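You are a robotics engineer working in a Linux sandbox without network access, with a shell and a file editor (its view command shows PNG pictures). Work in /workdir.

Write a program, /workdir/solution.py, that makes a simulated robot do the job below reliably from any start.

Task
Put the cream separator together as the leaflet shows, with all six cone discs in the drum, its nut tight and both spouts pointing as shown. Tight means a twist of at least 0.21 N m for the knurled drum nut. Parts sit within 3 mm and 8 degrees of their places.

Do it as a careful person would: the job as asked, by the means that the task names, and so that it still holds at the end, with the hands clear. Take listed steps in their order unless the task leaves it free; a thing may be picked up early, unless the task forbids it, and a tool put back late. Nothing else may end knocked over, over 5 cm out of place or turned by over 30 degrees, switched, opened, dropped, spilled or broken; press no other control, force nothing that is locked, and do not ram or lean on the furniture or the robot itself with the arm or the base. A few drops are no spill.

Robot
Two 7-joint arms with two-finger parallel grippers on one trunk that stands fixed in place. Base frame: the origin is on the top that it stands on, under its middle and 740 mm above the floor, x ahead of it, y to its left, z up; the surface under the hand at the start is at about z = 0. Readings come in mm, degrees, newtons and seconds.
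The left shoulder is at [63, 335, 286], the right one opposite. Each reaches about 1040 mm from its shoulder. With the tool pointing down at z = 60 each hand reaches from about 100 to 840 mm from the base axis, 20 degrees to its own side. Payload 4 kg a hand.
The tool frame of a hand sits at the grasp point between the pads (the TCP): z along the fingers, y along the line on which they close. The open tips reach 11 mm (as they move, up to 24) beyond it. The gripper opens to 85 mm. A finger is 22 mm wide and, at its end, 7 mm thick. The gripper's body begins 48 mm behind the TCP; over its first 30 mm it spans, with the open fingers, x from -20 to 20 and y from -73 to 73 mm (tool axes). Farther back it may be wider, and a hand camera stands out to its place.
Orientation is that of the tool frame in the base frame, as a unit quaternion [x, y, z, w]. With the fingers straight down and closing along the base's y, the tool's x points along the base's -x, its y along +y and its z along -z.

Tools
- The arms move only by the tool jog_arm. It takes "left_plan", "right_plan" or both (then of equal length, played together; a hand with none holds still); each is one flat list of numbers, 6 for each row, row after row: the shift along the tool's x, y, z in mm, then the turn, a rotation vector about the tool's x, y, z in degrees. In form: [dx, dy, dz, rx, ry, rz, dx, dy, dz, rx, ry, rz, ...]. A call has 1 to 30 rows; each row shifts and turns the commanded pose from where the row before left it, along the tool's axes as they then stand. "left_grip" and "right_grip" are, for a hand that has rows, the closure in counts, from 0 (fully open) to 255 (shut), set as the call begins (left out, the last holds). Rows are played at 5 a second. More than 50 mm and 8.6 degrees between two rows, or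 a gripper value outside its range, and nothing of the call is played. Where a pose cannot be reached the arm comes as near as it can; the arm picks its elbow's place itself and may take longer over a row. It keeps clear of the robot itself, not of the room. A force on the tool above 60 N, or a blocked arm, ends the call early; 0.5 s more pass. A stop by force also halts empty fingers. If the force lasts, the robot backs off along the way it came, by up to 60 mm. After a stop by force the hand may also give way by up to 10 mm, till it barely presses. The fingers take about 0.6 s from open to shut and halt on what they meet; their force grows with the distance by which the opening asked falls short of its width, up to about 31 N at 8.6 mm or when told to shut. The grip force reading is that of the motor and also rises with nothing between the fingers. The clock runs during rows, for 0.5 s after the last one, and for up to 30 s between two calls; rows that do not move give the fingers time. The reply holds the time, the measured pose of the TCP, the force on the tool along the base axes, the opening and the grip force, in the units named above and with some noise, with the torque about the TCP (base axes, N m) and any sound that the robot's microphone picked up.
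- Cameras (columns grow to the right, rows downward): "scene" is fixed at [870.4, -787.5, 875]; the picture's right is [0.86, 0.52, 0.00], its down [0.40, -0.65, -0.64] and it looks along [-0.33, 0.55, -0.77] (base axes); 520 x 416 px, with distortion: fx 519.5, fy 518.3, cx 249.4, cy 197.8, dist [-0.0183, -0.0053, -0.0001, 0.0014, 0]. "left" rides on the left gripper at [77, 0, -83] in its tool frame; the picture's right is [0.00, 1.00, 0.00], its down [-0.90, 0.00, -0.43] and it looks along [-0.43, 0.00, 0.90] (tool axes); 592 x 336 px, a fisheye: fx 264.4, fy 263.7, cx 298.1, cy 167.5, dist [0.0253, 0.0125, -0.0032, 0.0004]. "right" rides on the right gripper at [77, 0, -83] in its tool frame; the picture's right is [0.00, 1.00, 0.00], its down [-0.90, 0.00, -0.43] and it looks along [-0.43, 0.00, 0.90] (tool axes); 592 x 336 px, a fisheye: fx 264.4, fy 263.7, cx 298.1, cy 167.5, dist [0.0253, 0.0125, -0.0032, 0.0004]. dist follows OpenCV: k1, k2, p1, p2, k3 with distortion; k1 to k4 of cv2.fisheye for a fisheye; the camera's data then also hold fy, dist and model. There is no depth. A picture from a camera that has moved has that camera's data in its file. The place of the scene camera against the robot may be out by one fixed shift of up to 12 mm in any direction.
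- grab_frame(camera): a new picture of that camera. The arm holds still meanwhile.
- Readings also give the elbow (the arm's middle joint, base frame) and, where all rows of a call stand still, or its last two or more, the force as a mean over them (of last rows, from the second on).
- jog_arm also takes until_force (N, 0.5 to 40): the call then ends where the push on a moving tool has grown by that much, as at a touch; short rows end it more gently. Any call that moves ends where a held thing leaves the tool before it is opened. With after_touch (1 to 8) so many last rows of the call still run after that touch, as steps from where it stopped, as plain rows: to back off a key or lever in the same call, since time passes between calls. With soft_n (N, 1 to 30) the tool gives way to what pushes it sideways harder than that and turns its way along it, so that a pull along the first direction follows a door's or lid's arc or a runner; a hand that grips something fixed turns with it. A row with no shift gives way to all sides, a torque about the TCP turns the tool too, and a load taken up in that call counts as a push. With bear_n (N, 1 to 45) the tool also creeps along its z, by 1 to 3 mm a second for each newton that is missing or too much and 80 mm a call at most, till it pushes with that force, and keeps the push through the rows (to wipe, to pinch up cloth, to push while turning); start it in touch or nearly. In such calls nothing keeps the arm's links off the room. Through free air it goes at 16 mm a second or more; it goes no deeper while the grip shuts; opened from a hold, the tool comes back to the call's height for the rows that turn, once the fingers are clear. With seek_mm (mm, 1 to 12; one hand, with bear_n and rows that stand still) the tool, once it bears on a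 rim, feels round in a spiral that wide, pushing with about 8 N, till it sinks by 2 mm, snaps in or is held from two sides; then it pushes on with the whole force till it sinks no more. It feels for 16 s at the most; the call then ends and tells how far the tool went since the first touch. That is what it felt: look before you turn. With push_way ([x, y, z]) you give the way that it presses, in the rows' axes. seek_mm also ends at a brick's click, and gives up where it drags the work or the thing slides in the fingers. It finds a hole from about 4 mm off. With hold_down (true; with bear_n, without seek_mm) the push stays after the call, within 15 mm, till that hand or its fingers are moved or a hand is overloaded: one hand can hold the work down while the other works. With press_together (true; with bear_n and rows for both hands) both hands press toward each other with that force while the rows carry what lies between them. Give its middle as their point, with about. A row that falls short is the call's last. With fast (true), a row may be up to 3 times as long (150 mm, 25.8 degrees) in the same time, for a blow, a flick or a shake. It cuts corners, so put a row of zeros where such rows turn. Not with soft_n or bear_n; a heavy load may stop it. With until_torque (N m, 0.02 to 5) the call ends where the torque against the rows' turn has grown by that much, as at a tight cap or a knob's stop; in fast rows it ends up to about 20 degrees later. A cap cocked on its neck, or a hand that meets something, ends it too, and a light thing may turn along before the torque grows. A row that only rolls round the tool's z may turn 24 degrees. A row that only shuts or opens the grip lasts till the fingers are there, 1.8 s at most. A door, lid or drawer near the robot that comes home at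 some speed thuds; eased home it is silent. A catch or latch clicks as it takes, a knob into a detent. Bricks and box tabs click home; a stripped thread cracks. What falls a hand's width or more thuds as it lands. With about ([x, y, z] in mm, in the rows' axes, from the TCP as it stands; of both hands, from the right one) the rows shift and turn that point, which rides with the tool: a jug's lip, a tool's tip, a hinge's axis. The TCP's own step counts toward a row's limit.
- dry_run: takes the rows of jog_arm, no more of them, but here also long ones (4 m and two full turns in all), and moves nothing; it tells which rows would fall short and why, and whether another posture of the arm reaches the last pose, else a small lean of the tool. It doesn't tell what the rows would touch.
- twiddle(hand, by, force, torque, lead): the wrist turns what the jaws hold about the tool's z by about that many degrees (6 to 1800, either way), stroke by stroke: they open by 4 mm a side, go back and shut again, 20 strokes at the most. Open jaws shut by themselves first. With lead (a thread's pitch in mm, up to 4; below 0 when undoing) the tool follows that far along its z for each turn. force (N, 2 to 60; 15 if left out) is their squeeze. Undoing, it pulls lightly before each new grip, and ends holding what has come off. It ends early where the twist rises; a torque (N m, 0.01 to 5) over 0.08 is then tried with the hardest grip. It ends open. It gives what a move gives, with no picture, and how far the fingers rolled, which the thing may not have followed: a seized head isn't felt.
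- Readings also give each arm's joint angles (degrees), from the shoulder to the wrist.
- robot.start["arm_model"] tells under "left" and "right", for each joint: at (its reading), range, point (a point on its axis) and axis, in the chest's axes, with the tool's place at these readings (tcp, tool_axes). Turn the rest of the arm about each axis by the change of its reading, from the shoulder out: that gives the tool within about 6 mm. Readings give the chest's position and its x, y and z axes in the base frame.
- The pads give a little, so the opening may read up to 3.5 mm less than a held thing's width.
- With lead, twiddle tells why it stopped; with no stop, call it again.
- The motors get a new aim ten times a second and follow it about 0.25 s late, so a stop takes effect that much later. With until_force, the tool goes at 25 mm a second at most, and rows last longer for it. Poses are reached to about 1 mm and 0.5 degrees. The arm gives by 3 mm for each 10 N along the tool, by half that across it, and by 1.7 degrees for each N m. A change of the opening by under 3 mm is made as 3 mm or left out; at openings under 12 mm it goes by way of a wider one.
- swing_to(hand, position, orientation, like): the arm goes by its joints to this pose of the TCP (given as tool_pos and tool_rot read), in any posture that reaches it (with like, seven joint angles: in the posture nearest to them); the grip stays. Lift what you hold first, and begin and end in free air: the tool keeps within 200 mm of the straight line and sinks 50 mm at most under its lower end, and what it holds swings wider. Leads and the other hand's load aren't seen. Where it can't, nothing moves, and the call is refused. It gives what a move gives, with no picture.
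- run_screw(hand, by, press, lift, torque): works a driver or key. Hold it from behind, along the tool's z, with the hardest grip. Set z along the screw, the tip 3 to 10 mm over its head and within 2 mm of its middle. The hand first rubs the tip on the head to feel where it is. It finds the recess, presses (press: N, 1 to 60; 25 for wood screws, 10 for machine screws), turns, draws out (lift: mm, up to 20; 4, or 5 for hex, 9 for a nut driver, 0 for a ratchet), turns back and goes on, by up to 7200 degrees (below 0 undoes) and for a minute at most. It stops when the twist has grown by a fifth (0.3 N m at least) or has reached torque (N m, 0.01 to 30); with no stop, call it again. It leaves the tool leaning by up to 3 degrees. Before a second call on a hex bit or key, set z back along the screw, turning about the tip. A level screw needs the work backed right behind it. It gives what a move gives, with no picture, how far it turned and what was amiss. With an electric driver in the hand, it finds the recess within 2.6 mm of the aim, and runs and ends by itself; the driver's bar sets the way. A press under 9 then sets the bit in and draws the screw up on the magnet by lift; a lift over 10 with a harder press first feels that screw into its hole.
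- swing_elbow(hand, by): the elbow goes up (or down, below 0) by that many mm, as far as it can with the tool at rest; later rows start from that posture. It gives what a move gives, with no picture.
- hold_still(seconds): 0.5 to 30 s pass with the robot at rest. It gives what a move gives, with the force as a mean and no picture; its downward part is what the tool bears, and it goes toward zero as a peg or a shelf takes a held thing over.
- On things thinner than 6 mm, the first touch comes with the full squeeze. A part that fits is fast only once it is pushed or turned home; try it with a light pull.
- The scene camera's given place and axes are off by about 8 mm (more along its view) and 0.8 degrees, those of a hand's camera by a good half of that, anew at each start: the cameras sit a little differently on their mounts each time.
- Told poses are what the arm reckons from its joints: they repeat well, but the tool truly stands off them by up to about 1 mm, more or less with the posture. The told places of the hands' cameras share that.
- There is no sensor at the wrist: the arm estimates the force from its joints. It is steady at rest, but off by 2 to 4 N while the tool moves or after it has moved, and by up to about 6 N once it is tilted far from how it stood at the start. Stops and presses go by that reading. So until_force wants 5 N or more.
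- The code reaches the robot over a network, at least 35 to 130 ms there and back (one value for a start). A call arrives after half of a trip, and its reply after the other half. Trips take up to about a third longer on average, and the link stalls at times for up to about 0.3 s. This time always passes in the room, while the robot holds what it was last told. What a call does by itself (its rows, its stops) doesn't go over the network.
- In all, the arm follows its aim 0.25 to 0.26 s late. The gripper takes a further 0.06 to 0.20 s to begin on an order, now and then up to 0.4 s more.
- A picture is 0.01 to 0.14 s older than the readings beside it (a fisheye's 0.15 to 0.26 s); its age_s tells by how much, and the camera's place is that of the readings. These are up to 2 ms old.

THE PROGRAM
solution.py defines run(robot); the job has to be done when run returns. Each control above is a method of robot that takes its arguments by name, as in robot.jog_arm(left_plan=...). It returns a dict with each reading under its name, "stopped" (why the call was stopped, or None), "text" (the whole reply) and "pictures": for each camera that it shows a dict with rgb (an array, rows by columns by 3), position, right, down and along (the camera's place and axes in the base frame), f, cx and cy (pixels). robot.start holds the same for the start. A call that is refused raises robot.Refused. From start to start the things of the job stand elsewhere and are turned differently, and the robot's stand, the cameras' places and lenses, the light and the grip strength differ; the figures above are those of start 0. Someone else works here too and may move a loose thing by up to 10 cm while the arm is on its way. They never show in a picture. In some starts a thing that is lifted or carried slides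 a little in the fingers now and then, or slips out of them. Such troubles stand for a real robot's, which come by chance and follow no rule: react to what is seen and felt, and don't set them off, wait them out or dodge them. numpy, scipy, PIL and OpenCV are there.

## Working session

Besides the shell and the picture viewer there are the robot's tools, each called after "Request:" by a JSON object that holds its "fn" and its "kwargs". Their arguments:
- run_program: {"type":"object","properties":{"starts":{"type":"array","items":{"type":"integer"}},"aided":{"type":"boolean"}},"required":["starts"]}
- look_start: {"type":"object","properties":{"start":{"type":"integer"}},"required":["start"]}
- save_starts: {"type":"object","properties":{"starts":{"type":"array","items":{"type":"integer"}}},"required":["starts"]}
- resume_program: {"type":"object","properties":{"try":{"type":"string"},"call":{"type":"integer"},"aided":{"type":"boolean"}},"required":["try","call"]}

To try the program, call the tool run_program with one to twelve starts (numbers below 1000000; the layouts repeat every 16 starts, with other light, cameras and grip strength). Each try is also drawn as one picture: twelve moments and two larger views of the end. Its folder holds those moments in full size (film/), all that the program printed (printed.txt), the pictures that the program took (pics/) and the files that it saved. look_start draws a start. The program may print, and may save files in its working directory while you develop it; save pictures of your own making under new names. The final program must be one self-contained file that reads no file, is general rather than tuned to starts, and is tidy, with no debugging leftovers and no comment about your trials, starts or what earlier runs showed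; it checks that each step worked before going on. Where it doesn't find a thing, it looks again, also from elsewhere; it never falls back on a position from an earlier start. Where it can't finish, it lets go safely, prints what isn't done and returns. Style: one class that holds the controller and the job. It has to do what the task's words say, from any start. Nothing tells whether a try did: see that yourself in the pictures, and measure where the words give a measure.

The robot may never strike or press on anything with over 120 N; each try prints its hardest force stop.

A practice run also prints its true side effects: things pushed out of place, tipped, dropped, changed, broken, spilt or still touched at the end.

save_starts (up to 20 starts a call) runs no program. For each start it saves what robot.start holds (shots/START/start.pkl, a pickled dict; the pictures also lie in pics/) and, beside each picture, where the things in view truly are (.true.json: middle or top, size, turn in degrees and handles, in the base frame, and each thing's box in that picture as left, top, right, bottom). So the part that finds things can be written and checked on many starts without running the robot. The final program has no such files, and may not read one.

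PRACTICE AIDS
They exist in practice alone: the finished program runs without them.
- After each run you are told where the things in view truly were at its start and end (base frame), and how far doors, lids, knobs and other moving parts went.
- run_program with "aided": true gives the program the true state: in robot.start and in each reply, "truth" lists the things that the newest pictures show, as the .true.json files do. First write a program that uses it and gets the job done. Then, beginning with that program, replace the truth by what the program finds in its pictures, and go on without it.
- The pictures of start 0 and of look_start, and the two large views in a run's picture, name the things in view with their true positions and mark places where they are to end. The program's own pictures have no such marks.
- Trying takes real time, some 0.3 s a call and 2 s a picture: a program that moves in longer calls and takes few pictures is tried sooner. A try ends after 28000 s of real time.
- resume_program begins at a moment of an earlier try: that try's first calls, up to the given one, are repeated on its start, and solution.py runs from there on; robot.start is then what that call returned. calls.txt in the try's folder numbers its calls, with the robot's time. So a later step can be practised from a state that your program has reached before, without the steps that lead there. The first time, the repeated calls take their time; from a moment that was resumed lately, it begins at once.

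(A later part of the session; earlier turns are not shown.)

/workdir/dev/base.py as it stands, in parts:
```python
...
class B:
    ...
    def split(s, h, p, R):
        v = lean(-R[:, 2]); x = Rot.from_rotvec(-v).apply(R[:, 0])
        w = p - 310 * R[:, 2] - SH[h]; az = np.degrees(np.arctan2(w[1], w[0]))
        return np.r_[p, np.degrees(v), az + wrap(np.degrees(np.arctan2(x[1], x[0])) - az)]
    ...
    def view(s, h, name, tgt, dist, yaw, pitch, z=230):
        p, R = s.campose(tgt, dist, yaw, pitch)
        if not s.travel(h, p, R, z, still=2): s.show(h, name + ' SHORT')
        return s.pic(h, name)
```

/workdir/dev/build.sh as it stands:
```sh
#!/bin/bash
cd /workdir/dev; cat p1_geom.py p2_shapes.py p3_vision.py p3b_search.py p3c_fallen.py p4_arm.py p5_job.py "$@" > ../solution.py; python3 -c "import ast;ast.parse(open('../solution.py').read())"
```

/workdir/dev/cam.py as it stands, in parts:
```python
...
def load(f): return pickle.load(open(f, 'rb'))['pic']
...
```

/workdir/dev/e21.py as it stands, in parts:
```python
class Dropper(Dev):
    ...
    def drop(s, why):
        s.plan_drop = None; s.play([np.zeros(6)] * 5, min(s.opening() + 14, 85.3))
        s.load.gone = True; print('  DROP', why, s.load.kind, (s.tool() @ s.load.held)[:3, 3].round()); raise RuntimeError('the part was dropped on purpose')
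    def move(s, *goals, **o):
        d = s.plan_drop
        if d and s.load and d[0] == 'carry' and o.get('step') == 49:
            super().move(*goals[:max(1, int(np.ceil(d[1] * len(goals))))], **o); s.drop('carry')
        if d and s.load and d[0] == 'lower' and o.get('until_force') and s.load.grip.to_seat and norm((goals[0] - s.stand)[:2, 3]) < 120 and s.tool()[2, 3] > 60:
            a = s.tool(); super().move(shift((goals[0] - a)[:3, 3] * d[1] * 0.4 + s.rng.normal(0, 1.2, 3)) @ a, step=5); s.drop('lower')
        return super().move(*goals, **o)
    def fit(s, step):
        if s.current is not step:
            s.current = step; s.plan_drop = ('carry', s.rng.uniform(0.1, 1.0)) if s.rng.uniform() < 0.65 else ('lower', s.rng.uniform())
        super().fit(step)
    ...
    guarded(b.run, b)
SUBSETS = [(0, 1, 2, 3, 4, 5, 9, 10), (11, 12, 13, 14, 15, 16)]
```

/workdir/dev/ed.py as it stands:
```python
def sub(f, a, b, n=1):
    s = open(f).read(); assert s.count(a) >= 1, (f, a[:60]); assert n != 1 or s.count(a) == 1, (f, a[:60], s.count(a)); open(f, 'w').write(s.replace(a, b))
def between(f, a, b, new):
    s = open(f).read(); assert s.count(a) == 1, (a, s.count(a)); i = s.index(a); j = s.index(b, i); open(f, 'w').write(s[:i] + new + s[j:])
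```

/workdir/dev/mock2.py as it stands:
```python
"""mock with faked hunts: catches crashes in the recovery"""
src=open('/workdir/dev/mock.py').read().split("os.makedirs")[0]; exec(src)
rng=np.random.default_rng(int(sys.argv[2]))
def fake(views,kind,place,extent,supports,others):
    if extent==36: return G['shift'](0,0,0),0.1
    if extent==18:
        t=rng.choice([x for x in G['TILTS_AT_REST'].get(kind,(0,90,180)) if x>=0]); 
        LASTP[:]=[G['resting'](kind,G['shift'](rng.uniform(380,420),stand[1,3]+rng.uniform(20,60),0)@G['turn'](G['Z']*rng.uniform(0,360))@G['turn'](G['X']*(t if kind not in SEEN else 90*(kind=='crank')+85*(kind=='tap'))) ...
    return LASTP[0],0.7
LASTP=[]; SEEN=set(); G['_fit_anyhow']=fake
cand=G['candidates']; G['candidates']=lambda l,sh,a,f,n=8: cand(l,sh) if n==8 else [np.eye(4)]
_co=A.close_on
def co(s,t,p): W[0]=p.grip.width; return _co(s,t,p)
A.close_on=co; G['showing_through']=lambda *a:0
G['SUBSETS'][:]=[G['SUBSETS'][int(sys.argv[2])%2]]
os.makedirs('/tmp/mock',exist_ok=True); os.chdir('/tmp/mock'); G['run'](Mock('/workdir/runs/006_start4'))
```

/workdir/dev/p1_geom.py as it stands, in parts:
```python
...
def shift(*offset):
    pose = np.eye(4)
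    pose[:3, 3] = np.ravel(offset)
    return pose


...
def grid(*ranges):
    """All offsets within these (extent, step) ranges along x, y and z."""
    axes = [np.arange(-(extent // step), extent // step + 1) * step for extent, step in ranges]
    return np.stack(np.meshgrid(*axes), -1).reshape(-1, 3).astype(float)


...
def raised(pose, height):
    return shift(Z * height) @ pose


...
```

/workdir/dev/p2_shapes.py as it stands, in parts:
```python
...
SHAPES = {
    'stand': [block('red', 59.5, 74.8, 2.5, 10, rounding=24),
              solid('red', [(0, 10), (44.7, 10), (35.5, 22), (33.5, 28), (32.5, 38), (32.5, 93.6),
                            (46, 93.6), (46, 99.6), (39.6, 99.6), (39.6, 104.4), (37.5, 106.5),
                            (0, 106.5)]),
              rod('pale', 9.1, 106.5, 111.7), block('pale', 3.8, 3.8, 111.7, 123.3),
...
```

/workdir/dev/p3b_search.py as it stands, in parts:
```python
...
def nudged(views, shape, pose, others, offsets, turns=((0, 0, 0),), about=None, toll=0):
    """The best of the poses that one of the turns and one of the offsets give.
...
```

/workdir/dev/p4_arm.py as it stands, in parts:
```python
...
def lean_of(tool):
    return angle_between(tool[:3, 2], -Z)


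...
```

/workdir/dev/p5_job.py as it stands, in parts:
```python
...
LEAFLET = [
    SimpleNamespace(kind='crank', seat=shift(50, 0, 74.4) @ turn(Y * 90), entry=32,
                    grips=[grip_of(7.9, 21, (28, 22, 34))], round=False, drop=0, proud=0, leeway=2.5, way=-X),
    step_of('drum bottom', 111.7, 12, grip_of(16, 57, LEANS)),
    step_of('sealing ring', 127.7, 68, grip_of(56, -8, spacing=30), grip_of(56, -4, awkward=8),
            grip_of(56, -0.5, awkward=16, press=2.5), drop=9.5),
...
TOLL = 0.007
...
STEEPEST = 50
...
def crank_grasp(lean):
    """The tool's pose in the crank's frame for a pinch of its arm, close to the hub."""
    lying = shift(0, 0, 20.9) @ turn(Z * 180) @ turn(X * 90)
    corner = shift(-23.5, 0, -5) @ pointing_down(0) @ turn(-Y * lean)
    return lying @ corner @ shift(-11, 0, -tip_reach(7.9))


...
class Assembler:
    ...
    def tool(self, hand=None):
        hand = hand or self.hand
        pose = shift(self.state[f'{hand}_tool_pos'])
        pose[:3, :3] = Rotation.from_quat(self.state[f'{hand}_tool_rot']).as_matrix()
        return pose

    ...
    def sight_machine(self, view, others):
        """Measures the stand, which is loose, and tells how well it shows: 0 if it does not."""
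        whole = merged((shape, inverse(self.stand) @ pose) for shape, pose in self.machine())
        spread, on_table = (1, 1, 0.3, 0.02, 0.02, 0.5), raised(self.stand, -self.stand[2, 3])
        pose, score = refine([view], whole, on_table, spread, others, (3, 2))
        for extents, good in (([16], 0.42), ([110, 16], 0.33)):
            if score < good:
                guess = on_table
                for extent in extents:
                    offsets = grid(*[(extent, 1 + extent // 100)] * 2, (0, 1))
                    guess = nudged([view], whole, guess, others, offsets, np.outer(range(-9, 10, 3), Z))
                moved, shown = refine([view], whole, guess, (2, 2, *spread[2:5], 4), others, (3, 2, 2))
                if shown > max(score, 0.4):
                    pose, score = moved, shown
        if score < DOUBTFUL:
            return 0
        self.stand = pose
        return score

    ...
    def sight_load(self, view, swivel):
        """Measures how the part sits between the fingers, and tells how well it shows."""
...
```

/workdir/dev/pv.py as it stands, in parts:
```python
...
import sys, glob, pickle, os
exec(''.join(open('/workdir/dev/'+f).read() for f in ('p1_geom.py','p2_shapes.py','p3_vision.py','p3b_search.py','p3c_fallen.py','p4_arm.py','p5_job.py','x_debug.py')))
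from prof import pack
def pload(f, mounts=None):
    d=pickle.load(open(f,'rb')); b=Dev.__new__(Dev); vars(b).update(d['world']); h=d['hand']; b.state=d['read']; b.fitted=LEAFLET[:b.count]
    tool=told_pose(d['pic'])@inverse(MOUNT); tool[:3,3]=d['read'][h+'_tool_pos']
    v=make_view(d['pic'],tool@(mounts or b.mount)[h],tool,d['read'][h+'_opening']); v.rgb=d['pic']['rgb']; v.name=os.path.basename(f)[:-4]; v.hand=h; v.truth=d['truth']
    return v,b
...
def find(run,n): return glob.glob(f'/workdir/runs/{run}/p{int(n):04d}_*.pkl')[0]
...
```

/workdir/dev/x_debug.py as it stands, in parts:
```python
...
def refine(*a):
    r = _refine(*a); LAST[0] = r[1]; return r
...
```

```bash
cd /workdir/dev; export OMP_NUM_THREADS=1 OPENBLAS_NUM_THREADS=1; cat > t41.py <<'E'
"""offline: the crank's aim from a line-up picture against where the hand stood once it was home"""
exec(open('/workdir/dev/pv.py').read().split("if __name__")[0])
import re, io, contextlib
from multiprocessing import Pool
def variant(b,view,others,sz,search):
    whole=SHAPES['stand']; spread,on_table=(1,1,sz,0.02,0.02,0.5),raised(b.stand,-b.stand[2,3])
    if sz>1: spread=(1.5,1.5,sz,0.02,0.02,0.5)
    if search: on_table=nudged([view],whole,on_table,others,grid((4,1),(4,1),(5,1)),toll=TOLL)
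    b.stand,sc=refine([view],whole,on_table,spread,others,(3,2,2)); return sc
def one(d):
    run=d.split('/')[-1]; L=open(d+'/log.txt').read()
    m=re.search(r'check \S+ .*?p(\d+)_._crank',L)
    if not m: return None
    rel=pload(find(run,m[1]))[1].released
    ns=[int(n) for n in re.findall(r'held .*?open [78]\.\d p(\d+)_._crank',L) if int(n)<int(m[1])]
    out=[]
    for sz,search in ((0.3,0),(2.5,0),(2.5,1)):
        for n in (ns[0],ns[-1]):
            v,b=pload(find(run,n)); b.__class__=Assembler
            if run=='051_start132': b.stand=pload(find(run,124))[1].stand
            b.sight_load(v,3); sc=variant(b,v,[(SHAPES['crank'],v.tool@b.load.held)],sz,search)
            e=(b.stand@LEAFLET[0].seat)[:3,3]-(rel.tool@b.load.held)[:3,3]
            out.append((e[0],e[2],sc,b.stand[2,3]))
    return run,len(ns),np.array(out)
if __name__=='__main__':
    D=sorted(glob.glob('/workdir/runs/04[69]*')+glob.glob('/workdir/runs/05[01]*'))
    with Pool(2) as P: R=[r for r in P.map(one,D,1) if r]
    for run,n,o in R: print(run[9:],n,' | '.join(f'{x:4.1f} {z:4.1f} {s:.2f} z{h:4.1f}' for x,z,s,h in o[::2]))
    A=np.array([o for _,_,o in R]); print(np.median(A,0).round(2)); print(np.percentile(np.abs(A-np.median(A,0)),80,axis=0).round(2))
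E
python3 t41.py
```

```text
102 2 -0.1 -0.3 0.62 z 0.5 | -0.4  0.2 0.66 z 1.0 | -0.4  0.2 0.66 z 1.0
103 1  0.5  0.1 0.69 z 0.4 |  0.2  0.4 0.70 z 0.7 |  0.2  0.4 0.70 z 0.7
104 1 -0.1 -0.3 0.62 z 0.0 | -0.1 -0.2 0.62 z 0.0 | -0.1 -0.2 0.62 z 0.0
105 1 -0.1  0.1 0.60 z-0.1 |  0.0  0.0 0.61 z-0.2 |  0.0  0.0 0.61 z-0.2
106 1 -0.1 -0.2 0.64 z 0.5 | -0.4  0.2 0.67 z 0.9 | -0.4  0.2 0.67 z 0.9
107 1 -0.5 -0.3 0.67 z 0.2 | -0.6 -0.1 0.67 z 0.4 | -0.6 -0.2 0.67 z 0.3
108 1 -0.1  0.7 0.64 z-0.1 |  0.0  0.5 0.64 z-0.3 |  0.0  0.5 0.64 z-0.3
109 4 -0.7  0.2 0.59 z 0.7 | -1.2  0.9 0.66 z 1.3 | -1.2  0.9 0.66 z 1.4
110 1  0.1  0.0 0.66 z 0.2 | -0.0  0.2 0.66 z 0.3 | -0.1  0.2 0.66 z 0.4
111 2 -0.4  0.4 0.63 z 0.5 | -0.7  0.8 0.65 z 0.9 | -0.6  0.7 0.65 z 0.8
112 2 -0.2  0.3 0.68 z 0.2 | -0.3  0.5 0.68 z 0.4 | -0.2  0.4 0.68 z 0.3
113 1 -0.7  0.7 0.66 z 0.1 | -0.7  0.8 0.66 z 0.2 | -0.7  0.8 0.66 z 0.2
114 1 -0.9 -0.6 0.66 z 0.1 | -1.0 -0.4 0.66 z 0.2 | -0.9 -0.5 0.66 z 0.2
115 3  0.1 -0.2 0.56 z 0.8 | -0.5  0.6 0.66 z 1.6 | -0.5  0.6 0.65 z 1.6
116 1  0.5  0.4 0.59 z 0.4 |  0.2  0.7 0.61 z 0.8 |  0.3  0.7 0.61 z 0.8
117 1 -0.2  0.1 0.61 z 0.0 | -0.2  0.1 0.61 z 0.0 | -0.2  0.1 0.61 z 0.0
118 2 -0.1 -0.1 0.63 z 0.3 | -0.3  0.1 0.65 z 0.6 | -0.2  0.1 0.65 z 0.6
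119 2  0.5  0.3 0.56 z 0.8 | -0.5  1.2 0.65 z 1.7 | -0.4  1.2 0.65 z 1.6
120 1 -0.4  0.3 0.62 z 0.2 | -0.5  0.5 0.62 z 0.4 | -0.5  0.5 0.62 z 0.4
121 1 -0.4 -0.6 0.64 z-0.0 | -0.4 -0.7 0.64 z-0.1 | -0.4 -0.7 0.64 z-0.1
122 3  1.3 -1.0 0.60 z 0.1 |  1.2 -0.9 0.60 z 0.3 |  1.2 -0.9 0.60 z 0.3
123 15  1.7 -1.4 0.58 z 0.8 |  1.1 -0.5 0.67 z 1.7 |  1.1 -0.5 0.67 z 1.7
124 1 -0.0 -0.1 0.50 z 0.4 | -0.4  0.4 0.52 z 1.0 | -0.4  0.4 0.52 z 1.0
125 2  0.5  1.0 0.46 z 0.1 |  0.4  1.1 0.46 z 0.2 |  0.5  1.0 0.46 z 0.2
126 1  0.2  0.3 0.55 z 0.4 | -0.2  0.8 0.57 z 0.8 | -0.2  0.8 0.57 z 0.8
127 1  0.1  0.3 0.69 z 0.4 | -0.2  0.8 0.70 z 0.9 | -0.2  0.8 0.70 z 0.8
128 1 -0.1  0.9 0.56 z 0.6 | -0.6  1.5 0.59 z 1.2 | -0.6  1.5 0.59 z 1.1
130 1 -0.4 -0.0 0.62 z 0.4 | -0.7  0.4 0.62 z 0.7 | -0.7  0.4 0.62 z 0.8
131 1 -0.4  0.2 0.59 z 0.5 | -0.9  0.8 0.63 z 1.1 | -0.9  0.8 0.63 z 1.1
134 4 -0.3 -0.0 0.63 z 0.5 | -0.6  0.4 0.67 z 1.0 | -0.6  0.4 0.67 z 1.0
132 17  0.1 -2.7 0.22 z 0.1 |  0.1 -2.6 0.23 z 0.2 |  0.3  0.5 0.63 z 3.3
[[-0.1   0.08  0.62  0.37]
 [-0.02 -0.01  0.61  0.32]
 [-0.37  0.44  0.65  0.74]
 [-0.17  0.23  0.64  0.59]
 [-0.36  0.42  0.65  0.76]
 [-0.2   0.25  0.64  0.76]]
[[0.59 0.63 0.06 0.36]
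 [0.55 0.66 0.06 0.31]
 [0.57 0.79 0.05 0.72]
 [0.46 0.68 0.06 0.66]
 [0.59 0.67 0.04 0.83]
 [0.48 0.53 0.04 0.78]]
```

```bash
cd /workdir/dev; export OMP_NUM_THREADS=1 OPENBLAS_NUM_THREADS=1; cat > /tmp/e2.py <<'E'
import sys; sys.path.insert(0,'/workdir/dev')
from ed import *
J='p5_job.py'
sub(J,'''        pose, score = refine([view], whole, on_table, spread, others, (3, 2))
''','''        pose, score = refine([view], whole, on_table, spread, others, (3, 2))
        if lean_of(view.tool) > STEEPEST:
            # Seen from the side, it also shows by how much the arm mistakes its own height.
            guess = nudged([view], whole, on_table, others, grid((4, 1), (4, 1), (5, 1)), toll=TOLL)
            moved, shown = refine([view], whole, guess, (1.5, 1.5, 2, *spread[3:]), others, (3, 2, 2))
            if shown > score + 0.05:
                pose, score = moved, shown
''')
E
python3 - <<'E'
exec(open('/workdir/dev/pv.py').read().split("if __name__")[0])
v,b=pload(find('049_start123',41)); print(lean_of(v.tool), v.tool[:3,2], v.pose[:3,2], v.pose[:3,3], v.tool[:3,3])
for l in (22,28,34): print(lean_of(b.stand@LEAFLET[0].seat@crank_grasp(l)))
E
```

```text
63.83684374699752 [ 0.9  -0.   -0.44] [ 0.61 -0.02 -0.79] [454.98  25.51 163.28] [501.5  20.4  51.7]
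68.01692531556445
62.01692561656745
56.01692595317801
```

```bash
cd /workdir/dev; export OMP_NUM_THREADS=1 OPENBLAS_NUM_THREADS=1; python3 /tmp/e2.py; python3 - <<'E'
s=open('e21.py').read()
s=s.replace("""        if d and s.load and d[0] == 'lower'""","""        if d and s.load and d[0] == 'lift' and o.get('step') == 16:
            a = s.tool(); super().move(shift((goals[0] - a)[:3, 3] * d[1]) @ a, step=16); s.drop('lift')
        if d and s.load and d[0] == 'lower'""")
s=s.replace("""s.plan_drop = ('carry', s.rng.uniform(0.1, 1.0)) if s.rng.uniform() < 0.65 else ('lower', s.rng.uniform())""","""u = s.rng.uniform()
            s.plan_drop = None if step.kind in ('sealing ring', 'cone disc', 'float', 'float chamber') else ('carry', s.rng.uniform(0.1, 1.0)) if u < 0.72 else ('lift', s.rng.uniform(0.3, 1)) if u < 0.87 else ('lower', s.rng.uniform())""")
s=s.replace("(0, 1, 2, 3, 4, 5, 9, 10)","(0, 1, 2, 9, 10)")
open('e22.py','w').write(s)
E
./build.sh x_debug.py r_all.py; python3 mock.py 6 | tail -2; ./build.sh x_debug.py e22.py; python3 mock2.py 6 0 2>&1 | tail -2
```

```text
17 fitted; finished ; t 449.4000000000001 ['skim milk spout needed another grip.']
5 fitted; finished ; t 704.999999999999 ['part was dropped on purpose.', 'and can take the crank as it lies.', 'crank needed another grip.', 'part was dropped on purpose.', 'part was dropped on purpose.', 'drum hood needed another grip.', 'part was dropped on purpose.', 'and can take the drum nut as it lies.', 'and can take the drum nut as it lies.', 'and can take the drum nut as it lies.', 'and can take the drum nut as it lies.', 'and can take the drum nut as it lies.', 'and can take the drum nut as it lies.', 'and can take the drum nut as it lies.']
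```

Request:
{"fn": "run_program", "kwargs": {"starts": [138,139,140,141,142,143,144,145,146,147,148,149], "aided": true}}

```text
start 138: the program ran to its end; ended at 482 s after 210 calls; force stops 0; side effects: none; picture: runs/053_start138/film.png
truly, at the start (base frame, mm): separator stand middle [520.0, -75.0, 62.0], turned 90.0 degrees; crank middle [429.0, 167.0, 21.0], turned 84.0 degrees; drum bottom middle [512.0, -469.0, 42.0], turned 102.0 degrees; sealing ring middle [502.0, -313.0, 24.0], turned 89.0 degrees; cone disc middle [661.0, -400.0, 29.0], turned 89.0 degrees; cone disc middle [662.0, -315.0, 29.0], turned 89.0 degrees; cone disc middle [664.0, -230.0, 29.0], turned 89.0 degrees; cone disc middle [581.0, -399.0, 29.0], turned 89.0 degrees; cone disc middle [582.0, -314.0, 29.0], turned 89.0 degrees; cone disc middle [584.0, -229.0, 29.0], turned 89.0 degrees; drum hood middle [676.0, -90.0, 25.0], turned 121.0 degrees; skim milk spout middle [640.0, 173.0, 44.0], turned 34.0 degrees; cream spout middle [536.0, 190.0, 31.0], turned 134.0 degrees; float chamber middle [621.0, 381.0, 31.0], turned 175.0 degrees; float middle [597.0, -486.0, 14.0], turned 27.0 degrees; milk tank middle [468.0, 393.0, 53.0], turned -117.0 degrees
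truly, at the end (base frame, mm): separator stand middle [520.0, -75.0, 62.0], turned 90.0 degrees; crank middle [429.0, 167.0, 21.0], turned 84.0 degrees; drum bottom middle [512.0, -469.0, 42.0], turned 102.0 degrees; sealing ring middle [502.0, -313.0, 24.0], turned 89.0 degrees; cone disc middle [661.0, -400.0, 29.0], turned 89.0 degrees; cone disc middle [662.0, -315.0, 29.0], turned 89.0 degrees; cone disc middle [664.0, -230.0, 29.0], turned 89.0 degrees; cone disc middle [581.0, -399.0, 29.0], turned 89.0 degrees; cone disc middle [582.0, -314.0, 29.0], turned 89.0 degrees; cone disc middle [584.0, -229.0, 29.0], turned 89.0 degrees; drum hood middle [676.0, -90.0, 25.0], turned 121.0 degrees; skim milk spout middle [540.0, -99.0, 134.0], turned 91.0 degrees; cream spout middle [540.0, -72.0, 183.0], turned 91.0 degrees; float chamber middle [521.0, -85.0, 219.0], turned 135.0 degrees; milk tank middle [522.0, -86.0, 277.0], turned 176.0 degrees; tap rod middle [522.0, -86.0, 293.0], turned 88.0 degrees
6 fitted; finished ; t 481.5 ['part was dropped on purpose.', 'part was dropped on purpose.', 'part was dropped on purpose.', 'part was dropped on purpose.', 'tap was not quite in its place.']

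start 139: the program ran to its end; ended at 554 s after 249 calls; force stops 0; side effects: none; picture: runs/053_start139/film.png
truly, at the start (base frame, mm): separator stand middle [520.0, -75.0, 62.0], turned 90.0 degrees; crank middle [453.0, 138.0, 21.0], turned 93.0 degrees; drum bottom middle [545.0, -500.0, 42.0], turned 56.0 degrees; sealing ring middle [505.0, -320.0, 24.0], turned 90.0 degrees; cone disc middle [665.0, -405.0, 29.0], turned 90.0 degrees; cone disc middle [665.0, -320.0, 29.0], turned 90.0 degrees; cone disc middle [665.0, -235.0, 29.0], turned 90.0 degrees; cone disc middle [585.0, -405.0, 29.0], turned 90.0 degrees; cone disc middle [585.0, -320.0, 29.0], turned 90.0 degrees; cone disc middle [585.0, -235.0, 29.0], turned 90.0 degrees; drum hood middle [505.0, -235.0, 35.0], turned 90.0 degrees; skim milk spout middle [696.0, -83.0, 34.0], turned -133.0 degrees; cream spout middle [556.0, 177.0, 31.0], turned 143.0 degrees; float chamber middle [712.0, 273.0, 31.0], turned -62.0 degrees; float middle [429.0, -481.0, 14.0], turned 57.0 degrees; milk tank middle [509.0, 418.0, 48.0], turned 122.0 degrees
truly, at the end (base frame, mm): separator stand middle [520.0, -75.0, 62.0], turned 90.0 degrees; crank middle [453.0, 138.0, 21.0], turned 93.0 degrees; drum bottom middle [545.0, -500.0, 42.0], turned 56.0 degrees; sealing ring middle [505.0, -321.0, 24.0], turned 91.0 degrees; cone disc middle [665.0, -405.0, 29.0], turned 90.0 degrees; cone disc middle [665.0, -320.0, 29.0], turned 90.0 degrees; cone disc middle [665.0, -235.0, 29.0], turned 90.0 degrees; cone disc middle [585.0, -405.0, 29.0], turned 90.0 degrees; cone disc middle [585.0, -320.0, 29.0], turned 90.0 degrees; cone disc middle [585.0, -235.0, 29.0], turned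 90.0 degrees; drum hood middle [505.0, -235.0, 35.0], turned 90.0 degrees; skim milk spout middle [540.0, -99.0, 134.0], turned 89.0 degrees; cream spout middle [541.0, -72.0, 183.0], turned 89.0 degrees; float chamber middle [521.0, -85.0, 219.0], turned -106.0 degrees; milk tank middle [520.0, -86.0, 277.0], turned 71.0 degrees; tap rod middle [521.0, -87.0, 293.0], turned -93.0 degrees
6 fitted; finished ; t 553.6 ['part was dropped on purpose.', 'part was dropped on purpose.', 'cream spout needed another grip.', 'part was dropped on purpose.', 'milk tank was not quite in its place.', 'part was dropped on purpose.', 'tap needed another grip.']

start 140: the program ran to its end; ended at 1144 s after 437 calls; force stops 0; side effects: none; picture: runs/053_start140/film.png
truly, at the start (base frame, mm): separator stand middle [529.0, 26.0, 62.0], turned 86.0 degrees; crank middle [430.0, 251.0, 21.0], turned 90.0 degrees; drum bottom middle [574.0, -398.0, 42.0], turned -52.0 degrees; sealing ring middle [505.0, -220.0, 24.0], turned 90.0 degrees; cone disc middle [665.0, -305.0, 29.0], turned 90.0 degrees; cone disc middle [665.0, -220.0, 29.0], turned 90.0 degrees; cone disc middle [665.0, -135.0, 29.0], turned 90.0 degrees; cone disc middle [585.0, -305.0, 29.0], turned 90.0 degrees; cone disc middle [585.0, -220.0, 29.0], turned 90.0 degrees; cone disc middle [585.0, -135.0, 29.0], turned 90.0 degrees; drum hood middle [364.0, 94.0, 25.0], turned 24.0 degrees; skim milk spout middle [639.0, 279.0, 44.0], turned 40.0 degrees; cream spout middle [534.0, 285.0, 31.0], turned 140.0 degrees; float chamber middle [680.0, 492.0, 28.0], turned -143.0 degrees; float middle [455.0, -382.0, 14.0], turned 14.0 degrees; milk tank middle [477.0, 480.0, 53.0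], turned 8.0 degrees
truly, at the end (base frame, mm): separator stand middle [529.0, 26.0, 62.0], turned 86.0 degrees; crank middle [429.0, 245.0, 21.0], turned 78.0 degrees; drum bottom middle [574.0, -398.0, 42.0], turned -52.0 degrees; sealing ring middle [505.0, -220.0, 24.0], turned 90.0 degrees; cone disc middle [665.0, -305.0, 29.0], turned 90.0 degrees; cone disc middle [665.0, -220.0, 29.0], turned 90.0 degrees; cone disc middle [665.0, -135.0, 29.0], turned 90.0 degrees; cone disc middle [585.0, -305.0, 29.0], turned 90.0 degrees; cone disc middle [585.0, -220.0, 29.0], turned 90.0 degrees; cone disc middle [585.0, -135.0, 29.0], turned 90.0 degrees; drum hood middle [321.0, 112.0, 25.0], turned 31.0 degrees; skim milk spout middle [546.0, 1.0, 134.0], turned 86.0 degrees; cream spout middle [548.0, 28.0, 183.0], turned 86.0 degrees; float chamber middle [528.0, 16.0, 219.0], turned -176.0 degrees; milk tank middle [529.0, 16.0, 277.0], turned -36.0 degrees; tap rod middle [531.0, 16.0, 293.0], turned -136.0 degrees
6 fitted; finished ; t 1144.1 ['part was dropped on purpose.', 'skim milk spout needed another grip.', 'skim milk spout needed another grip.', 'cream spout is no longer where it was.', 'part was dropped on purpose.', 'cream spout needed another grip.', 'float chamber left the fingers.', 'part was dropped on purpose.', 'part was dropped on purpose.', 'tap does not show to the other hand.', 'tap does not show to the other hand.', 'tap needed another grip.', 'tap needed another grip.']

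start 141: the program ran to its end; ended at 707 s after 289 calls; force stops 0; side effects: none; picture: runs/053_start141/film.png
truly, at the start (base frame, mm): separator stand middle [520.0, -175.0, 62.0], turned 90.0 degrees; crank middle [434.0, 34.0, 21.0], turned 92.0 degrees; drum bottom middle [513.0, -603.0, 42.0], turned -6.0 degrees; sealing ring middle [503.0, -447.0, 24.0], turned 96.0 degrees; cone disc middle [671.0, -515.0, 29.0], turned 96.0 degrees; cone disc middle [663.0, -430.0, 29.0], turned 96.0 degrees; cone disc middle [654.0, -345.0, 29.0], turned 96.0 degrees; cone disc middle [592.0, -523.0, 29.0], turned 96.0 degrees; cone disc middle [583.0, -438.0, 29.0], turned 96.0 degrees; cone disc middle [574.0, -354.0, 29.0], turned 96.0 degrees; drum hood middle [686.0, -139.0, 25.0], turned -30.0 degrees; skim milk spout middle [642.0, 68.0, 44.0], turned 42.0 degrees; cream spout middle [537.0, 71.0, 31.0], turned 142.0 degrees; float chamber middle [682.0, 230.0, 31.0], turned 77.0 degrees; float middle [649.0, -255.0, 14.0], turned -116.0 degrees; milk tank middle [383.0, 281.0, 49.0], turned -129.0 degrees
truly, at the end (base frame, mm): separator stand middle [522.0, -174.0, 62.0], turned 89.0 degrees; crank middle [420.0, 19.0, 21.0], turned 126.0 degrees; drum bottom middle [513.0, -603.0, 42.0], turned -6.0 degrees; sealing ring middle [503.0, -447.0, 24.0], turned 96.0 degrees; cone disc middle [671.0, -515.0, 29.0], turned 96.0 degrees; cone disc middle [663.0, -430.0, 29.0], turned 96.0 degrees; cone disc middle [654.0, -345.0, 29.0], turned 96.0 degrees; cone disc middle [592.0, -523.0, 29.0], turned 96.0 degrees; cone disc middle [583.0, -438.0, 29.0], turned 96.0 degrees; cone disc middle [574.0, -354.0, 29.0], turned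 96.0 degrees; drum hood middle [686.0, -139.0, 25.0], turned -30.0 degrees; skim milk spout middle [540.0, -199.0, 134.0], turned 89.0 degrees; cream spout middle [540.0, -172.0, 183.0], turned 90.0 degrees; float chamber middle [520.0, -186.0, 219.0], turned 11.0 degrees; milk tank middle [521.0, -185.0, 277.0], turned -124.0 degrees; tap rod middle [521.0, -186.0, 293.0], turned -9.0 degrees
6 fitted; finished ; t 706.5 ['part was dropped on purpose.', 'skim milk spout needed another grip.', 'part was dropped on purpose.', 'cream spout needed another grip.', 'part was dropped on purpose.', 'part was dropped on purpose.', 'tap was not quite in its place.']

start 142: the program ran to its end; ended at 736 s after 262 calls; force stops 0; side effects: cs drum on the floor; picture: runs/053_start142/film.png
truly, at the start (base frame, mm): separator stand middle [518.0, -127.0, 62.0], turned 96.0 degrees; crank middle [435.0, 108.0, 21.0], turned 83.0 degrees; drum bottom middle [626.0, -534.0, 42.0], turned -5.0 degrees; sealing ring middle [502.0, -350.0, 24.0], turned 89.0 degrees; cone disc middle [661.0, -437.0, 29.0], turned 89.0 degrees; cone disc middle [662.0, -352.0, 29.0], turned 89.0 degrees; cone disc middle [663.0, -267.0, 29.0], turned 89.0 degrees; cone disc middle [581.0, -436.0, 29.0], turned 89.0 degrees; cone disc middle [582.0, -351.0, 29.0], turned 89.0 degrees; cone disc middle [583.0, -266.0, 29.0], turned 89.0 degrees; drum hood middle [655.0, -55.0, 25.0], turned 144.0 degrees; skim milk spout middle [646.0, 112.0, 44.0], turned 33.0 degrees; cream spout middle [543.0, 130.0, 31.0], turned 133.0 degrees; float chamber middle [627.0, 319.0, 31.0], turned -99.0 degrees; float middle [437.0, -549.0, 14.0], turned -179.0 degrees; milk tank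 middle [447.0, 362.0, 51.0], turned -58.0 degrees
truly, at the end (base frame, mm): separator stand middle [518.0, -127.0, 62.0], turned 96.0 degrees; crank middle [511.0, -54.0, 47.0], turned 96.0 degrees; drum bottom middle [920.0, -385.0, -698.0], turned 173.0 degrees; sealing ring middle [502.0, -350.0, 24.0], turned 89.0 degrees; cone disc middle [661.0, -437.0, 29.0], turned 89.0 degrees; cone disc middle [662.0, -352.0, 29.0], turned 89.0 degrees; cone disc middle [663.0, -267.0, 29.0], turned 89.0 degrees; cone disc middle [581.0, -436.0, 29.0], turned 90.0 degrees; cone disc middle [582.0, -351.0, 29.0], turned 89.0 degrees; cone disc middle [583.0, -266.0, 29.0], turned 89.0 degrees; drum hood middle [655.0, -55.0, 25.0], turned 144.0 degrees; skim milk spout middle [646.0, 112.0, 44.0], turned 33.0 degrees; cream spout middle [543.0, 190.0, 31.0], turned 134.0 degrees; float chamber middle [627.0, 319.0, 31.0], turned -99.0 degrees; float middle [437.0, -549.0, 14.0], turned -179.0 degrees; milk tank middle [447.0, 362.0, 51.0], turned -58.0 degrees
1 fitted; finished ; t 735.9 ['part was dropped on purpose.', 'crank needed another grip.', 'crank needed another grip.', 'part was dropped on purpose.', 'drum bottom is nowhere to be seen.']

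start 143: the program ran to its end; ended at 1349 s after 472 calls; force stops 0; side effects: none; picture: runs/053_start143/film.png
truly, at the start (base frame, mm): separator stand middle [530.0, -77.0, 62.0], turned 91.0 degrees; crank middle [442.0, 132.0, 21.0], turned 91.0 degrees; drum bottom middle [680.0, -448.0, 42.0], turned -178.0 degrees; sealing ring middle [509.0, -300.0, 24.0], turned 93.0 degrees; cone disc middle [673.0, -377.0, 29.0], turned 93.0 degrees; cone disc middle [669.0, -292.0, 29.0], turned 93.0 degrees; cone disc middle [665.0, -207.0, 29.0], turned 93.0 degrees; cone disc middle [593.0, -381.0, 29.0], turned 93.0 degrees; cone disc middle [589.0, -296.0, 29.0], turned 93.0 degrees; cone disc middle [585.0, -211.0, 29.0], turned 93.0 degrees; drum hood middle [505.0, -215.0, 35.0], turned 93.0 degrees; skim milk spout middle [650.0, 165.0, 44.0], turned 41.0 degrees; cream spout middle [545.0, 168.0, 31.0], turned 141.0 degrees; float chamber middle [650.0, 352.0, 31.0], turned 23.0 degrees; float middle [357.0, 18.0, 14.0], turned -101.0 degrees; milk tank middle [487.0, 412.0, 48.0], turned -103.0 degrees
truly, at the end (base frame, mm): separator stand middle [530.0, -77.0, 62.0], turned 91.0 degrees; crank middle [529.0, -4.0, 47.0], turned 91.0 degrees; drum bottom middle [530.0, -88.0, 154.0], turned 172.0 degrees; sealing ring middle [531.0, -87.0, 130.0], turned 60.0 degrees; cone disc middle [673.0, -377.0, 29.0], turned 93.0 degrees; cone disc middle [670.0, -293.0, 29.0], turned 80.0 degrees; cone disc middle [665.0, -207.0, 29.0], turned 93.0 degrees; cone disc middle [593.0, -381.0, 29.0], turned 93.0 degrees; cone disc middle [588.0, -296.0, 29.0], turned 95.0 degrees; cone disc middle [585.0, -211.0, 29.0], turned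 93.0 degrees; drum hood middle [531.0, -87.0, 156.0], turned -144.0 degrees; skim milk spout middle [650.0, 165.0, 44.0], turned 41.0 degrees; cream spout middle [545.0, 168.0, 31.0], turned 141.0 degrees; float chamber middle [650.0, 352.0, 31.0], turned 23.0 degrees; float middle [357.0, 18.0, 14.0], turned -101.0 degrees; milk tank middle [487.0, 412.0, 48.0], turned -103.0 degrees
5 fitted; finished ; t 1348.5 ['part was dropped on purpose.', 'part was dropped on purpose.', 'drum bottom needed another grip.', 'part was dropped on purpose.', 'drum hood needed another grip.', 'part was dropped on purpose.']

start 144: the program ran to its end; ended at 718 s after 297 calls; force stops 0; side effects: none; picture: runs/053_start144/film.png
truly, at the start (base frame, mm): separator stand middle [526.0, -178.0, 62.0], turned 91.0 degrees; crank middle [452.0, 44.0, 21.0], turned 87.0 degrees; drum bottom middle [412.0, -549.0, 42.0], turned 146.0 degrees; sealing ring middle [500.0, -405.0, 24.0], turned 91.0 degrees; cone disc middle [661.0, -488.0, 29.0], turned 91.0 degrees; cone disc middle [660.0, -403.0, 29.0], turned 91.0 degrees; cone disc middle [660.0, -318.0, 29.0], turned 91.0 degrees; cone disc middle [581.0, -489.0, 29.0], turned 91.0 degrees; cone disc middle [580.0, -404.0, 29.0], turned 91.0 degrees; cone disc middle [580.0, -319.0, 29.0], turned 91.0 degrees; drum hood middle [676.0, -172.0, 25.0], turned 36.0 degrees; skim milk spout middle [662.0, 62.0, 44.0], turned 37.0 degrees; cream spout middle [558.0, 73.0, 31.0], turned 137.0 degrees; float chamber middle [665.0, 268.0, 31.0], turned 156.0 degrees; float middle [494.0, -491.0, 24.0], turned 74.0 degrees; milk tank middle [460.0, 303.0, 51.0], turned -130.0 degrees
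truly, at the end (base frame, mm): separator stand middle [526.0, -178.0, 62.0], turned 91.0 degrees; crank middle [452.0, 44.0, 21.0], turned 87.0 degrees; drum bottom middle [412.0, -549.0, 42.0], turned 146.0 degrees; sealing ring middle [500.0, -405.0, 24.0], turned 91.0 degrees; cone disc middle [661.0, -488.0, 29.0], turned 91.0 degrees; cone disc middle [660.0, -403.0, 29.0], turned 91.0 degrees; cone disc middle [660.0, -318.0, 29.0], turned 91.0 degrees; cone disc middle [581.0, -489.0, 29.0], turned 91.0 degrees; cone disc middle [580.0, -404.0, 29.0], turned 91.0 degrees; cone disc middle [580.0, -319.0, 29.0], turned 91.0 degrees; drum hood middle [692.0, -182.0, 25.0], turned 53.0 degrees; skim milk spout middle [546.0, -204.0, 134.0], turned 91.0 degrees; cream spout middle [545.0, -176.0, 183.0], turned 91.0 degrees; float chamber middle [526.0, -189.0, 219.0], turned 155.0 degrees; milk tank middle [525.0, -188.0, 277.0], turned 83.0 degrees; tap rod middle [524.0, -188.0, 293.0], turned -28.0 degrees
6 fitted; finished ; t 718.1 ['part was dropped on purpose.', 'part was dropped on purpose.', 'cream spout needed another grip.', 'part was dropped on purpose.', 'milk tank needed another grip.', 'part was dropped on purpose.', 'tap needed another grip.', 'tap needed another grip.']

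start 145: the program ran to its end; ended at 581 s after 227 calls; force stops 0; side effects: none; picture: runs/053_start145/film.png
truly, at the start (base frame, mm): separator stand middle [550.0, -74.0, 62.0], turned 89.0 degrees; crank middle [422.0, 150.0, 21.0], turned 90.0 degrees; drum bottom middle [558.0, -480.0, 42.0], turned -127.0 degrees; sealing ring middle [523.0, -315.0, 24.0], turned 90.0 degrees; cone disc middle [683.0, -401.0, 29.0], turned 90.0 degrees; cone disc middle [683.0, -316.0, 29.0], turned 90.0 degrees; cone disc middle [684.0, -231.0, 29.0], turned 90.0 degrees; cone disc middle [603.0, -400.0, 29.0], turned 90.0 degrees; cone disc middle [603.0, -315.0, 29.0], turned 90.0 degrees; cone disc middle [604.0, -230.0, 29.0], turned 90.0 degrees; drum hood middle [696.0, -22.0, 25.0], turned 45.0 degrees; skim milk spout middle [631.0, 178.0, 44.0], turned 40.0 degrees; cream spout middle [526.0, 184.0, 31.0], turned 140.0 degrees; float chamber middle [601.0, 351.0, 31.0], turned -105.0 degrees; float middle [415.0, -364.0, 24.0], turned -144.0 degrees; milk tank middle [367.0, 368.0, 50.0], turned 2.0 degrees
truly, at the end (base frame, mm): separator stand middle [550.0, -74.0, 62.0], turned 89.0 degrees; crank middle [422.0, 150.0, 21.0], turned 90.0 degrees; drum bottom middle [558.0, -480.0, 42.0], turned -127.0 degrees; sealing ring middle [523.0, -315.0, 24.0], turned 90.0 degrees; cone disc middle [683.0, -401.0, 29.0], turned 90.0 degrees; cone disc middle [683.0, -316.0, 29.0], turned 90.0 degrees; cone disc middle [684.0, -231.0, 29.0], turned 90.0 degrees; cone disc middle [603.0, -400.0, 29.0], turned 90.0 degrees; cone disc middle [603.0, -315.0, 29.0], turned 90.0 degrees; cone disc middle [604.0, -230.0, 29.0],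 turned 90.0 degrees; drum hood middle [696.0, -22.0, 25.0], turned 45.0 degrees; skim milk spout middle [569.0, -99.0, 134.0], turned 91.0 degrees; cream spout middle [569.0, -72.0, 183.0], turned 89.0 degrees; float chamber middle [549.0, -85.0, 219.0], turned -161.0 degrees; milk tank middle [548.0, -84.0, 277.0], turned -25.0 degrees; tap rod middle [548.0, -83.0, 293.0], turned 70.0 degrees
6 fitted; finished ; t 581.3 ['part was dropped on purpose.', 'part was dropped on purpose.', 'part was dropped on purpose.', 'part was dropped on purpose.']

start 146: the program ran to its end; ended at 654 s after 260 calls; force stops 0; side effects: none; picture: runs/053_start146/film.png
truly, at the start (base frame, mm): separator stand middle [520.0, -175.0, 62.0], turned 90.0 degrees; crank middle [421.0, 56.0, 21.0], turned 80.0 degrees; drum bottom middle [496.0, -570.0, 44.0], turned -130.0 degrees; sealing ring middle [505.0, -420.0, 24.0], turned 90.0 degrees; cone disc middle [665.0, -505.0, 29.0], turned 90.0 degrees; cone disc middle [665.0, -420.0, 29.0], turned 90.0 degrees; cone disc middle [665.0, -335.0, 29.0], turned 90.0 degrees; cone disc middle [585.0, -505.0, 29.0], turned 90.0 degrees; cone disc middle [585.0, -420.0, 29.0], turned 90.0 degrees; cone disc middle [585.0, -335.0, 29.0], turned 90.0 degrees; drum hood middle [422.0, -446.0, 35.0], turned 23.0 degrees; skim milk spout middle [632.0, 48.0, 44.0], turned 30.0 degrees; cream spout middle [529.0, 72.0, 31.0], turned 130.0 degrees; float chamber middle [700.0, 283.0, 27.0], turned 91.0 degrees; float middle [588.0, -604.0, 14.0], turned 74.0 degrees; milk tank middle [483.0, 271.0, 53.0], turned 172.0 degrees
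truly, at the end (base frame, mm): separator stand middle [520.0, -175.0, 62.0], turned 90.0 degrees; crank middle [421.0, 56.0, 21.0], turned 80.0 degrees; drum bottom middle [496.0, -570.0, 44.0], turned -130.0 degrees; sealing ring middle [505.0, -420.0, 24.0], turned 90.0 degrees; cone disc middle [665.0, -505.0, 29.0], turned 90.0 degrees; cone disc middle [665.0, -420.0, 29.0], turned 90.0 degrees; cone disc middle [665.0, -335.0, 29.0], turned 90.0 degrees; cone disc middle [585.0, -505.0, 29.0], turned 90.0 degrees; cone disc middle [585.0, -420.0, 29.0], turned 90.0 degrees; cone disc middle [585.0, -335.0, 29.0], turned 90.0 degrees; drum hood middle [422.0, -446.0, 35.0], turned 23.0 degrees; skim milk spout middle [539.0, -198.0, 134.0], turned 90.0 degrees; cream spout middle [538.0, -171.0, 183.0], turned 90.0 degrees; float chamber middle [518.0, -186.0, 219.0], turned 73.0 degrees; milk tank middle [518.0, -186.0, 277.0], turned 67.0 degrees; tap rod middle [517.0, -186.0, 293.0], turned 138.0 degrees
6 fitted; finished ; t 653.5 ['part was dropped on purpose.', 'cream spout is no longer where it was.', 'part was dropped on purpose.', 'part was dropped on purpose.', 'part was dropped on purpose.']

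start 147: the program ran to its end; ended at 472 s after 188 calls; force stops 0; side effects: none; picture: runs/053_start147/film.png
truly, at the start (base frame, mm): separator stand middle [510.0, -180.0, 62.0], turned 89.0 degrees; crank middle [442.0, 52.0, 21.0], turned 101.0 degrees; drum bottom middle [668.0, -244.0, 42.0], turned -31.0 degrees; sealing ring middle [520.0, -403.0, 24.0], turned 88.0 degrees; cone disc middle [677.0, -494.0, 29.0], turned 88.0 degrees; cone disc middle [680.0, -409.0, 29.0], turned 88.0 degrees; cone disc middle [683.0, -324.0, 29.0], turned 88.0 degrees; cone disc middle [597.0, -491.0, 29.0], turned 88.0 degrees; cone disc middle [600.0, -406.0, 29.0], turned 88.0 degrees; cone disc middle [603.0, -321.0, 29.0], turned 88.0 degrees; drum hood middle [523.0, -318.0, 35.0], turned 88.0 degrees; skim milk spout middle [643.0, 117.0, 44.0], turned 51.0 degrees; cream spout middle [538.0, 104.0, 31.0], turned 151.0 degrees; float chamber middle [607.0, 360.0, 27.0], turned 111.0 degrees; float middle [523.0, -599.0, 14.0], turned 124.0 degrees; milk tank middle [430.0, 218.0, 53.0], turned 101.0 degrees
truly, at the end (base frame, mm): separator stand middle [495.0, -96.0, 62.0], turned 90.0 degrees; crank middle [443.0, 52.0, 21.0], turned 102.0 degrees; drum bottom middle [668.0, -244.0, 42.0], turned -31.0 degrees; sealing ring middle [520.0, -403.0, 24.0], turned 88.0 degrees; cone disc middle [677.0, -494.0, 29.0], turned 88.0 degrees; cone disc middle [680.0, -409.0, 29.0], turned 88.0 degrees; cone disc middle [683.0, -324.0, 29.0], turned 88.0 degrees; cone disc middle [597.0, -491.0, 29.0], turned 88.0 degrees; cone disc middle [600.0, -406.0, 29.0], turned 88.0 degrees; cone disc middle [603.0, -321.0, 29.0],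 turned 88.0 degrees; drum hood middle [523.0, -318.0, 35.0], turned 88.0 degrees; skim milk spout middle [514.0, -121.0, 134.0], turned 91.0 degrees; cream spout middle [514.0, -94.0, 183.0], turned 90.0 degrees; float chamber middle [494.0, -108.0, 219.0], turned 69.0 degrees; float middle [494.0, -109.0, 224.0], turned -180.0 degrees; milk tank middle [494.0, -108.0, 277.0], turned 78.0 degrees
6 fitted; finished ; t 472.0 ['part was dropped on purpose.', 'part was dropped on purpose.', 'part was dropped on purpose.', 'part was dropped on purpose.', 'tap was not quite in its place.']

start 148: the program ran to its end; ended at 721 s after 292 calls; force stops 0; side effects: none; picture: runs/053_start148/film.png
truly, at the start (base frame, mm): separator stand middle [520.0, -75.0, 62.0], turned 90.0 degrees; crank middle [423.0, 149.0, 21.0], turned 88.0 degrees; drum bottom middle [471.0, -413.0, 52.0], turned 47.0 degrees; sealing ring middle [515.0, -321.0, 24.0], turned 90.0 degrees; cone disc middle [676.0, -406.0, 29.0], turned 90.0 degrees; cone disc middle [675.0, -321.0, 29.0], turned 90.0 degrees; cone disc middle [675.0, -236.0, 29.0], turned 90.0 degrees; cone disc middle [596.0, -406.0, 29.0], turned 90.0 degrees; cone disc middle [595.0, -321.0, 29.0], turned 90.0 degrees; cone disc middle [595.0, -236.0, 29.0], turned 90.0 degrees; drum hood middle [673.0, -75.0, 25.0], turned 31.0 degrees; skim milk spout middle [632.0, 171.0, 44.0], turned 38.0 degrees; cream spout middle [527.0, 180.0, 31.0], turned 138.0 degrees; float chamber middle [653.0, 369.0, 31.0], turned -144.0 degrees; float middle [410.0, -288.0, 24.0], turned 84.0 degrees; milk tank middle [446.0, 314.0, 53.0], turned 88.0 degrees
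truly, at the end (base frame, mm): separator stand middle [520.0, -75.0, 62.0], turned 90.0 degrees; crank middle [520.0, -2.0, 47.0], turned 90.0 degrees; drum bottom middle [520.0, -86.0, 154.0], turned 80.0 degrees; sealing ring middle [520.0, -86.0, 130.0], turned 92.0 degrees; cone disc middle [676.0, -406.0, 29.0], turned 90.0 degrees; cone disc middle [675.0, -321.0, 29.0], turned 90.0 degrees; cone disc middle [675.0, -236.0, 29.0], turned 90.0 degrees; cone disc middle [596.0, -406.0, 29.0], turned 90.0 degrees; cone disc middle [595.0, -321.0, 29.0], turned 90.0 degrees; cone disc middle [595.0, -236.0, 29.0], turned 90.0 degrees; drum hood middle [521.0, -86.0, 156.0], turned -79.0 degrees; skim milk spout middle [632.0, 171.0, 44.0], turned 38.0 degrees; cream spout middle [527.0, 180.0, 31.0], turned 138.0 degrees; float chamber middle [653.0, 369.0, 31.0], turned -144.0 degrees; float middle [410.0, -288.0, 24.0], turned 84.0 degrees; milk tank middle [446.0, 314.0, 53.0], turned 88.0 degrees
5 fitted; finished ; t 721.2 ['part was dropped on purpose.', 'part was dropped on purpose.', 'fingers did not close on the drum hood.', 'drum hood is no longer where it was.', 'part was dropped on purpose.', 'part was dropped on purpose.']

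start 149: the program ran to its end; ended at 705 s after 309 calls; force stops 0; side effects: none; picture: runs/053_start149/film.png
truly, at the start (base frame, mm): separator stand middle [509.0, -79.0, 62.0], turned 93.0 degrees; crank middle [431.0, 138.0, 21.0], turned 92.0 degrees; drum bottom middle [401.0, -429.0, 52.0], turned 8.0 degrees; sealing ring middle [505.0, -320.0, 24.0], turned 90.0 degrees; cone disc middle [665.0, -405.0, 29.0], turned 90.0 degrees; cone disc middle [665.0, -320.0, 29.0], turned 90.0 degrees; cone disc middle [665.0, -235.0, 29.0], turned 90.0 degrees; cone disc middle [585.0, -405.0, 29.0], turned 90.0 degrees; cone disc middle [585.0, -320.0, 29.0], turned 90.0 degrees; cone disc middle [585.0, -235.0, 29.0], turned 90.0 degrees; drum hood middle [691.0, -108.0, 25.0], turned 127.0 degrees; skim milk spout middle [638.0, 174.0, 44.0], turned 42.0 degrees; cream spout middle [533.0, 175.0, 31.0], turned 142.0 degrees; float chamber middle [632.0, 433.0, 26.0], turned 9.0 degrees; float middle [498.0, -436.0, 24.0], turned 54.0 degrees; milk tank middle [491.0, 398.0, 51.0], turned 5.0 degrees
truly, at the end (base frame, mm): separator stand middle [509.0, -79.0, 62.0], turned 93.0 degrees; crank middle [431.0, 138.0, 21.0], turned 92.0 degrees; drum bottom middle [448.0, -390.0, 52.0], turned 10.0 degrees; sealing ring middle [505.0, -320.0, 24.0], turned 90.0 degrees; cone disc middle [665.0, -405.0, 29.0], turned 90.0 degrees; cone disc middle [665.0, -320.0, 29.0], turned 90.0 degrees; cone disc middle [665.0, -235.0, 29.0], turned 90.0 degrees; cone disc middle [585.0, -405.0, 29.0], turned 90.0 degrees; cone disc middle [585.0, -320.0, 29.0], turned 90.0 degrees; cone disc middle [585.0, -235.0, 29.0], turned 90.0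 degrees; drum hood middle [691.0, -108.0, 25.0], turned 127.0 degrees; skim milk spout middle [531.0, -102.0, 134.0], turned 93.0 degrees; cream spout middle [528.0, -74.0, 183.0], turned 94.0 degrees; float chamber middle [510.0, -89.0, 219.0], turned -47.0 degrees; milk tank middle [511.0, -89.0, 277.0], turned -60.0 degrees; tap rod middle [511.0, -89.0, 293.0], turned 158.0 degrees
6 fitted; finished ; t 705.3 ['part was dropped on purpose.', 'part was dropped on purpose.', 'cream spout needed another grip.', 'part was dropped on purpose.', 'part was dropped on purpose.', 'tap needed another grip.']
```

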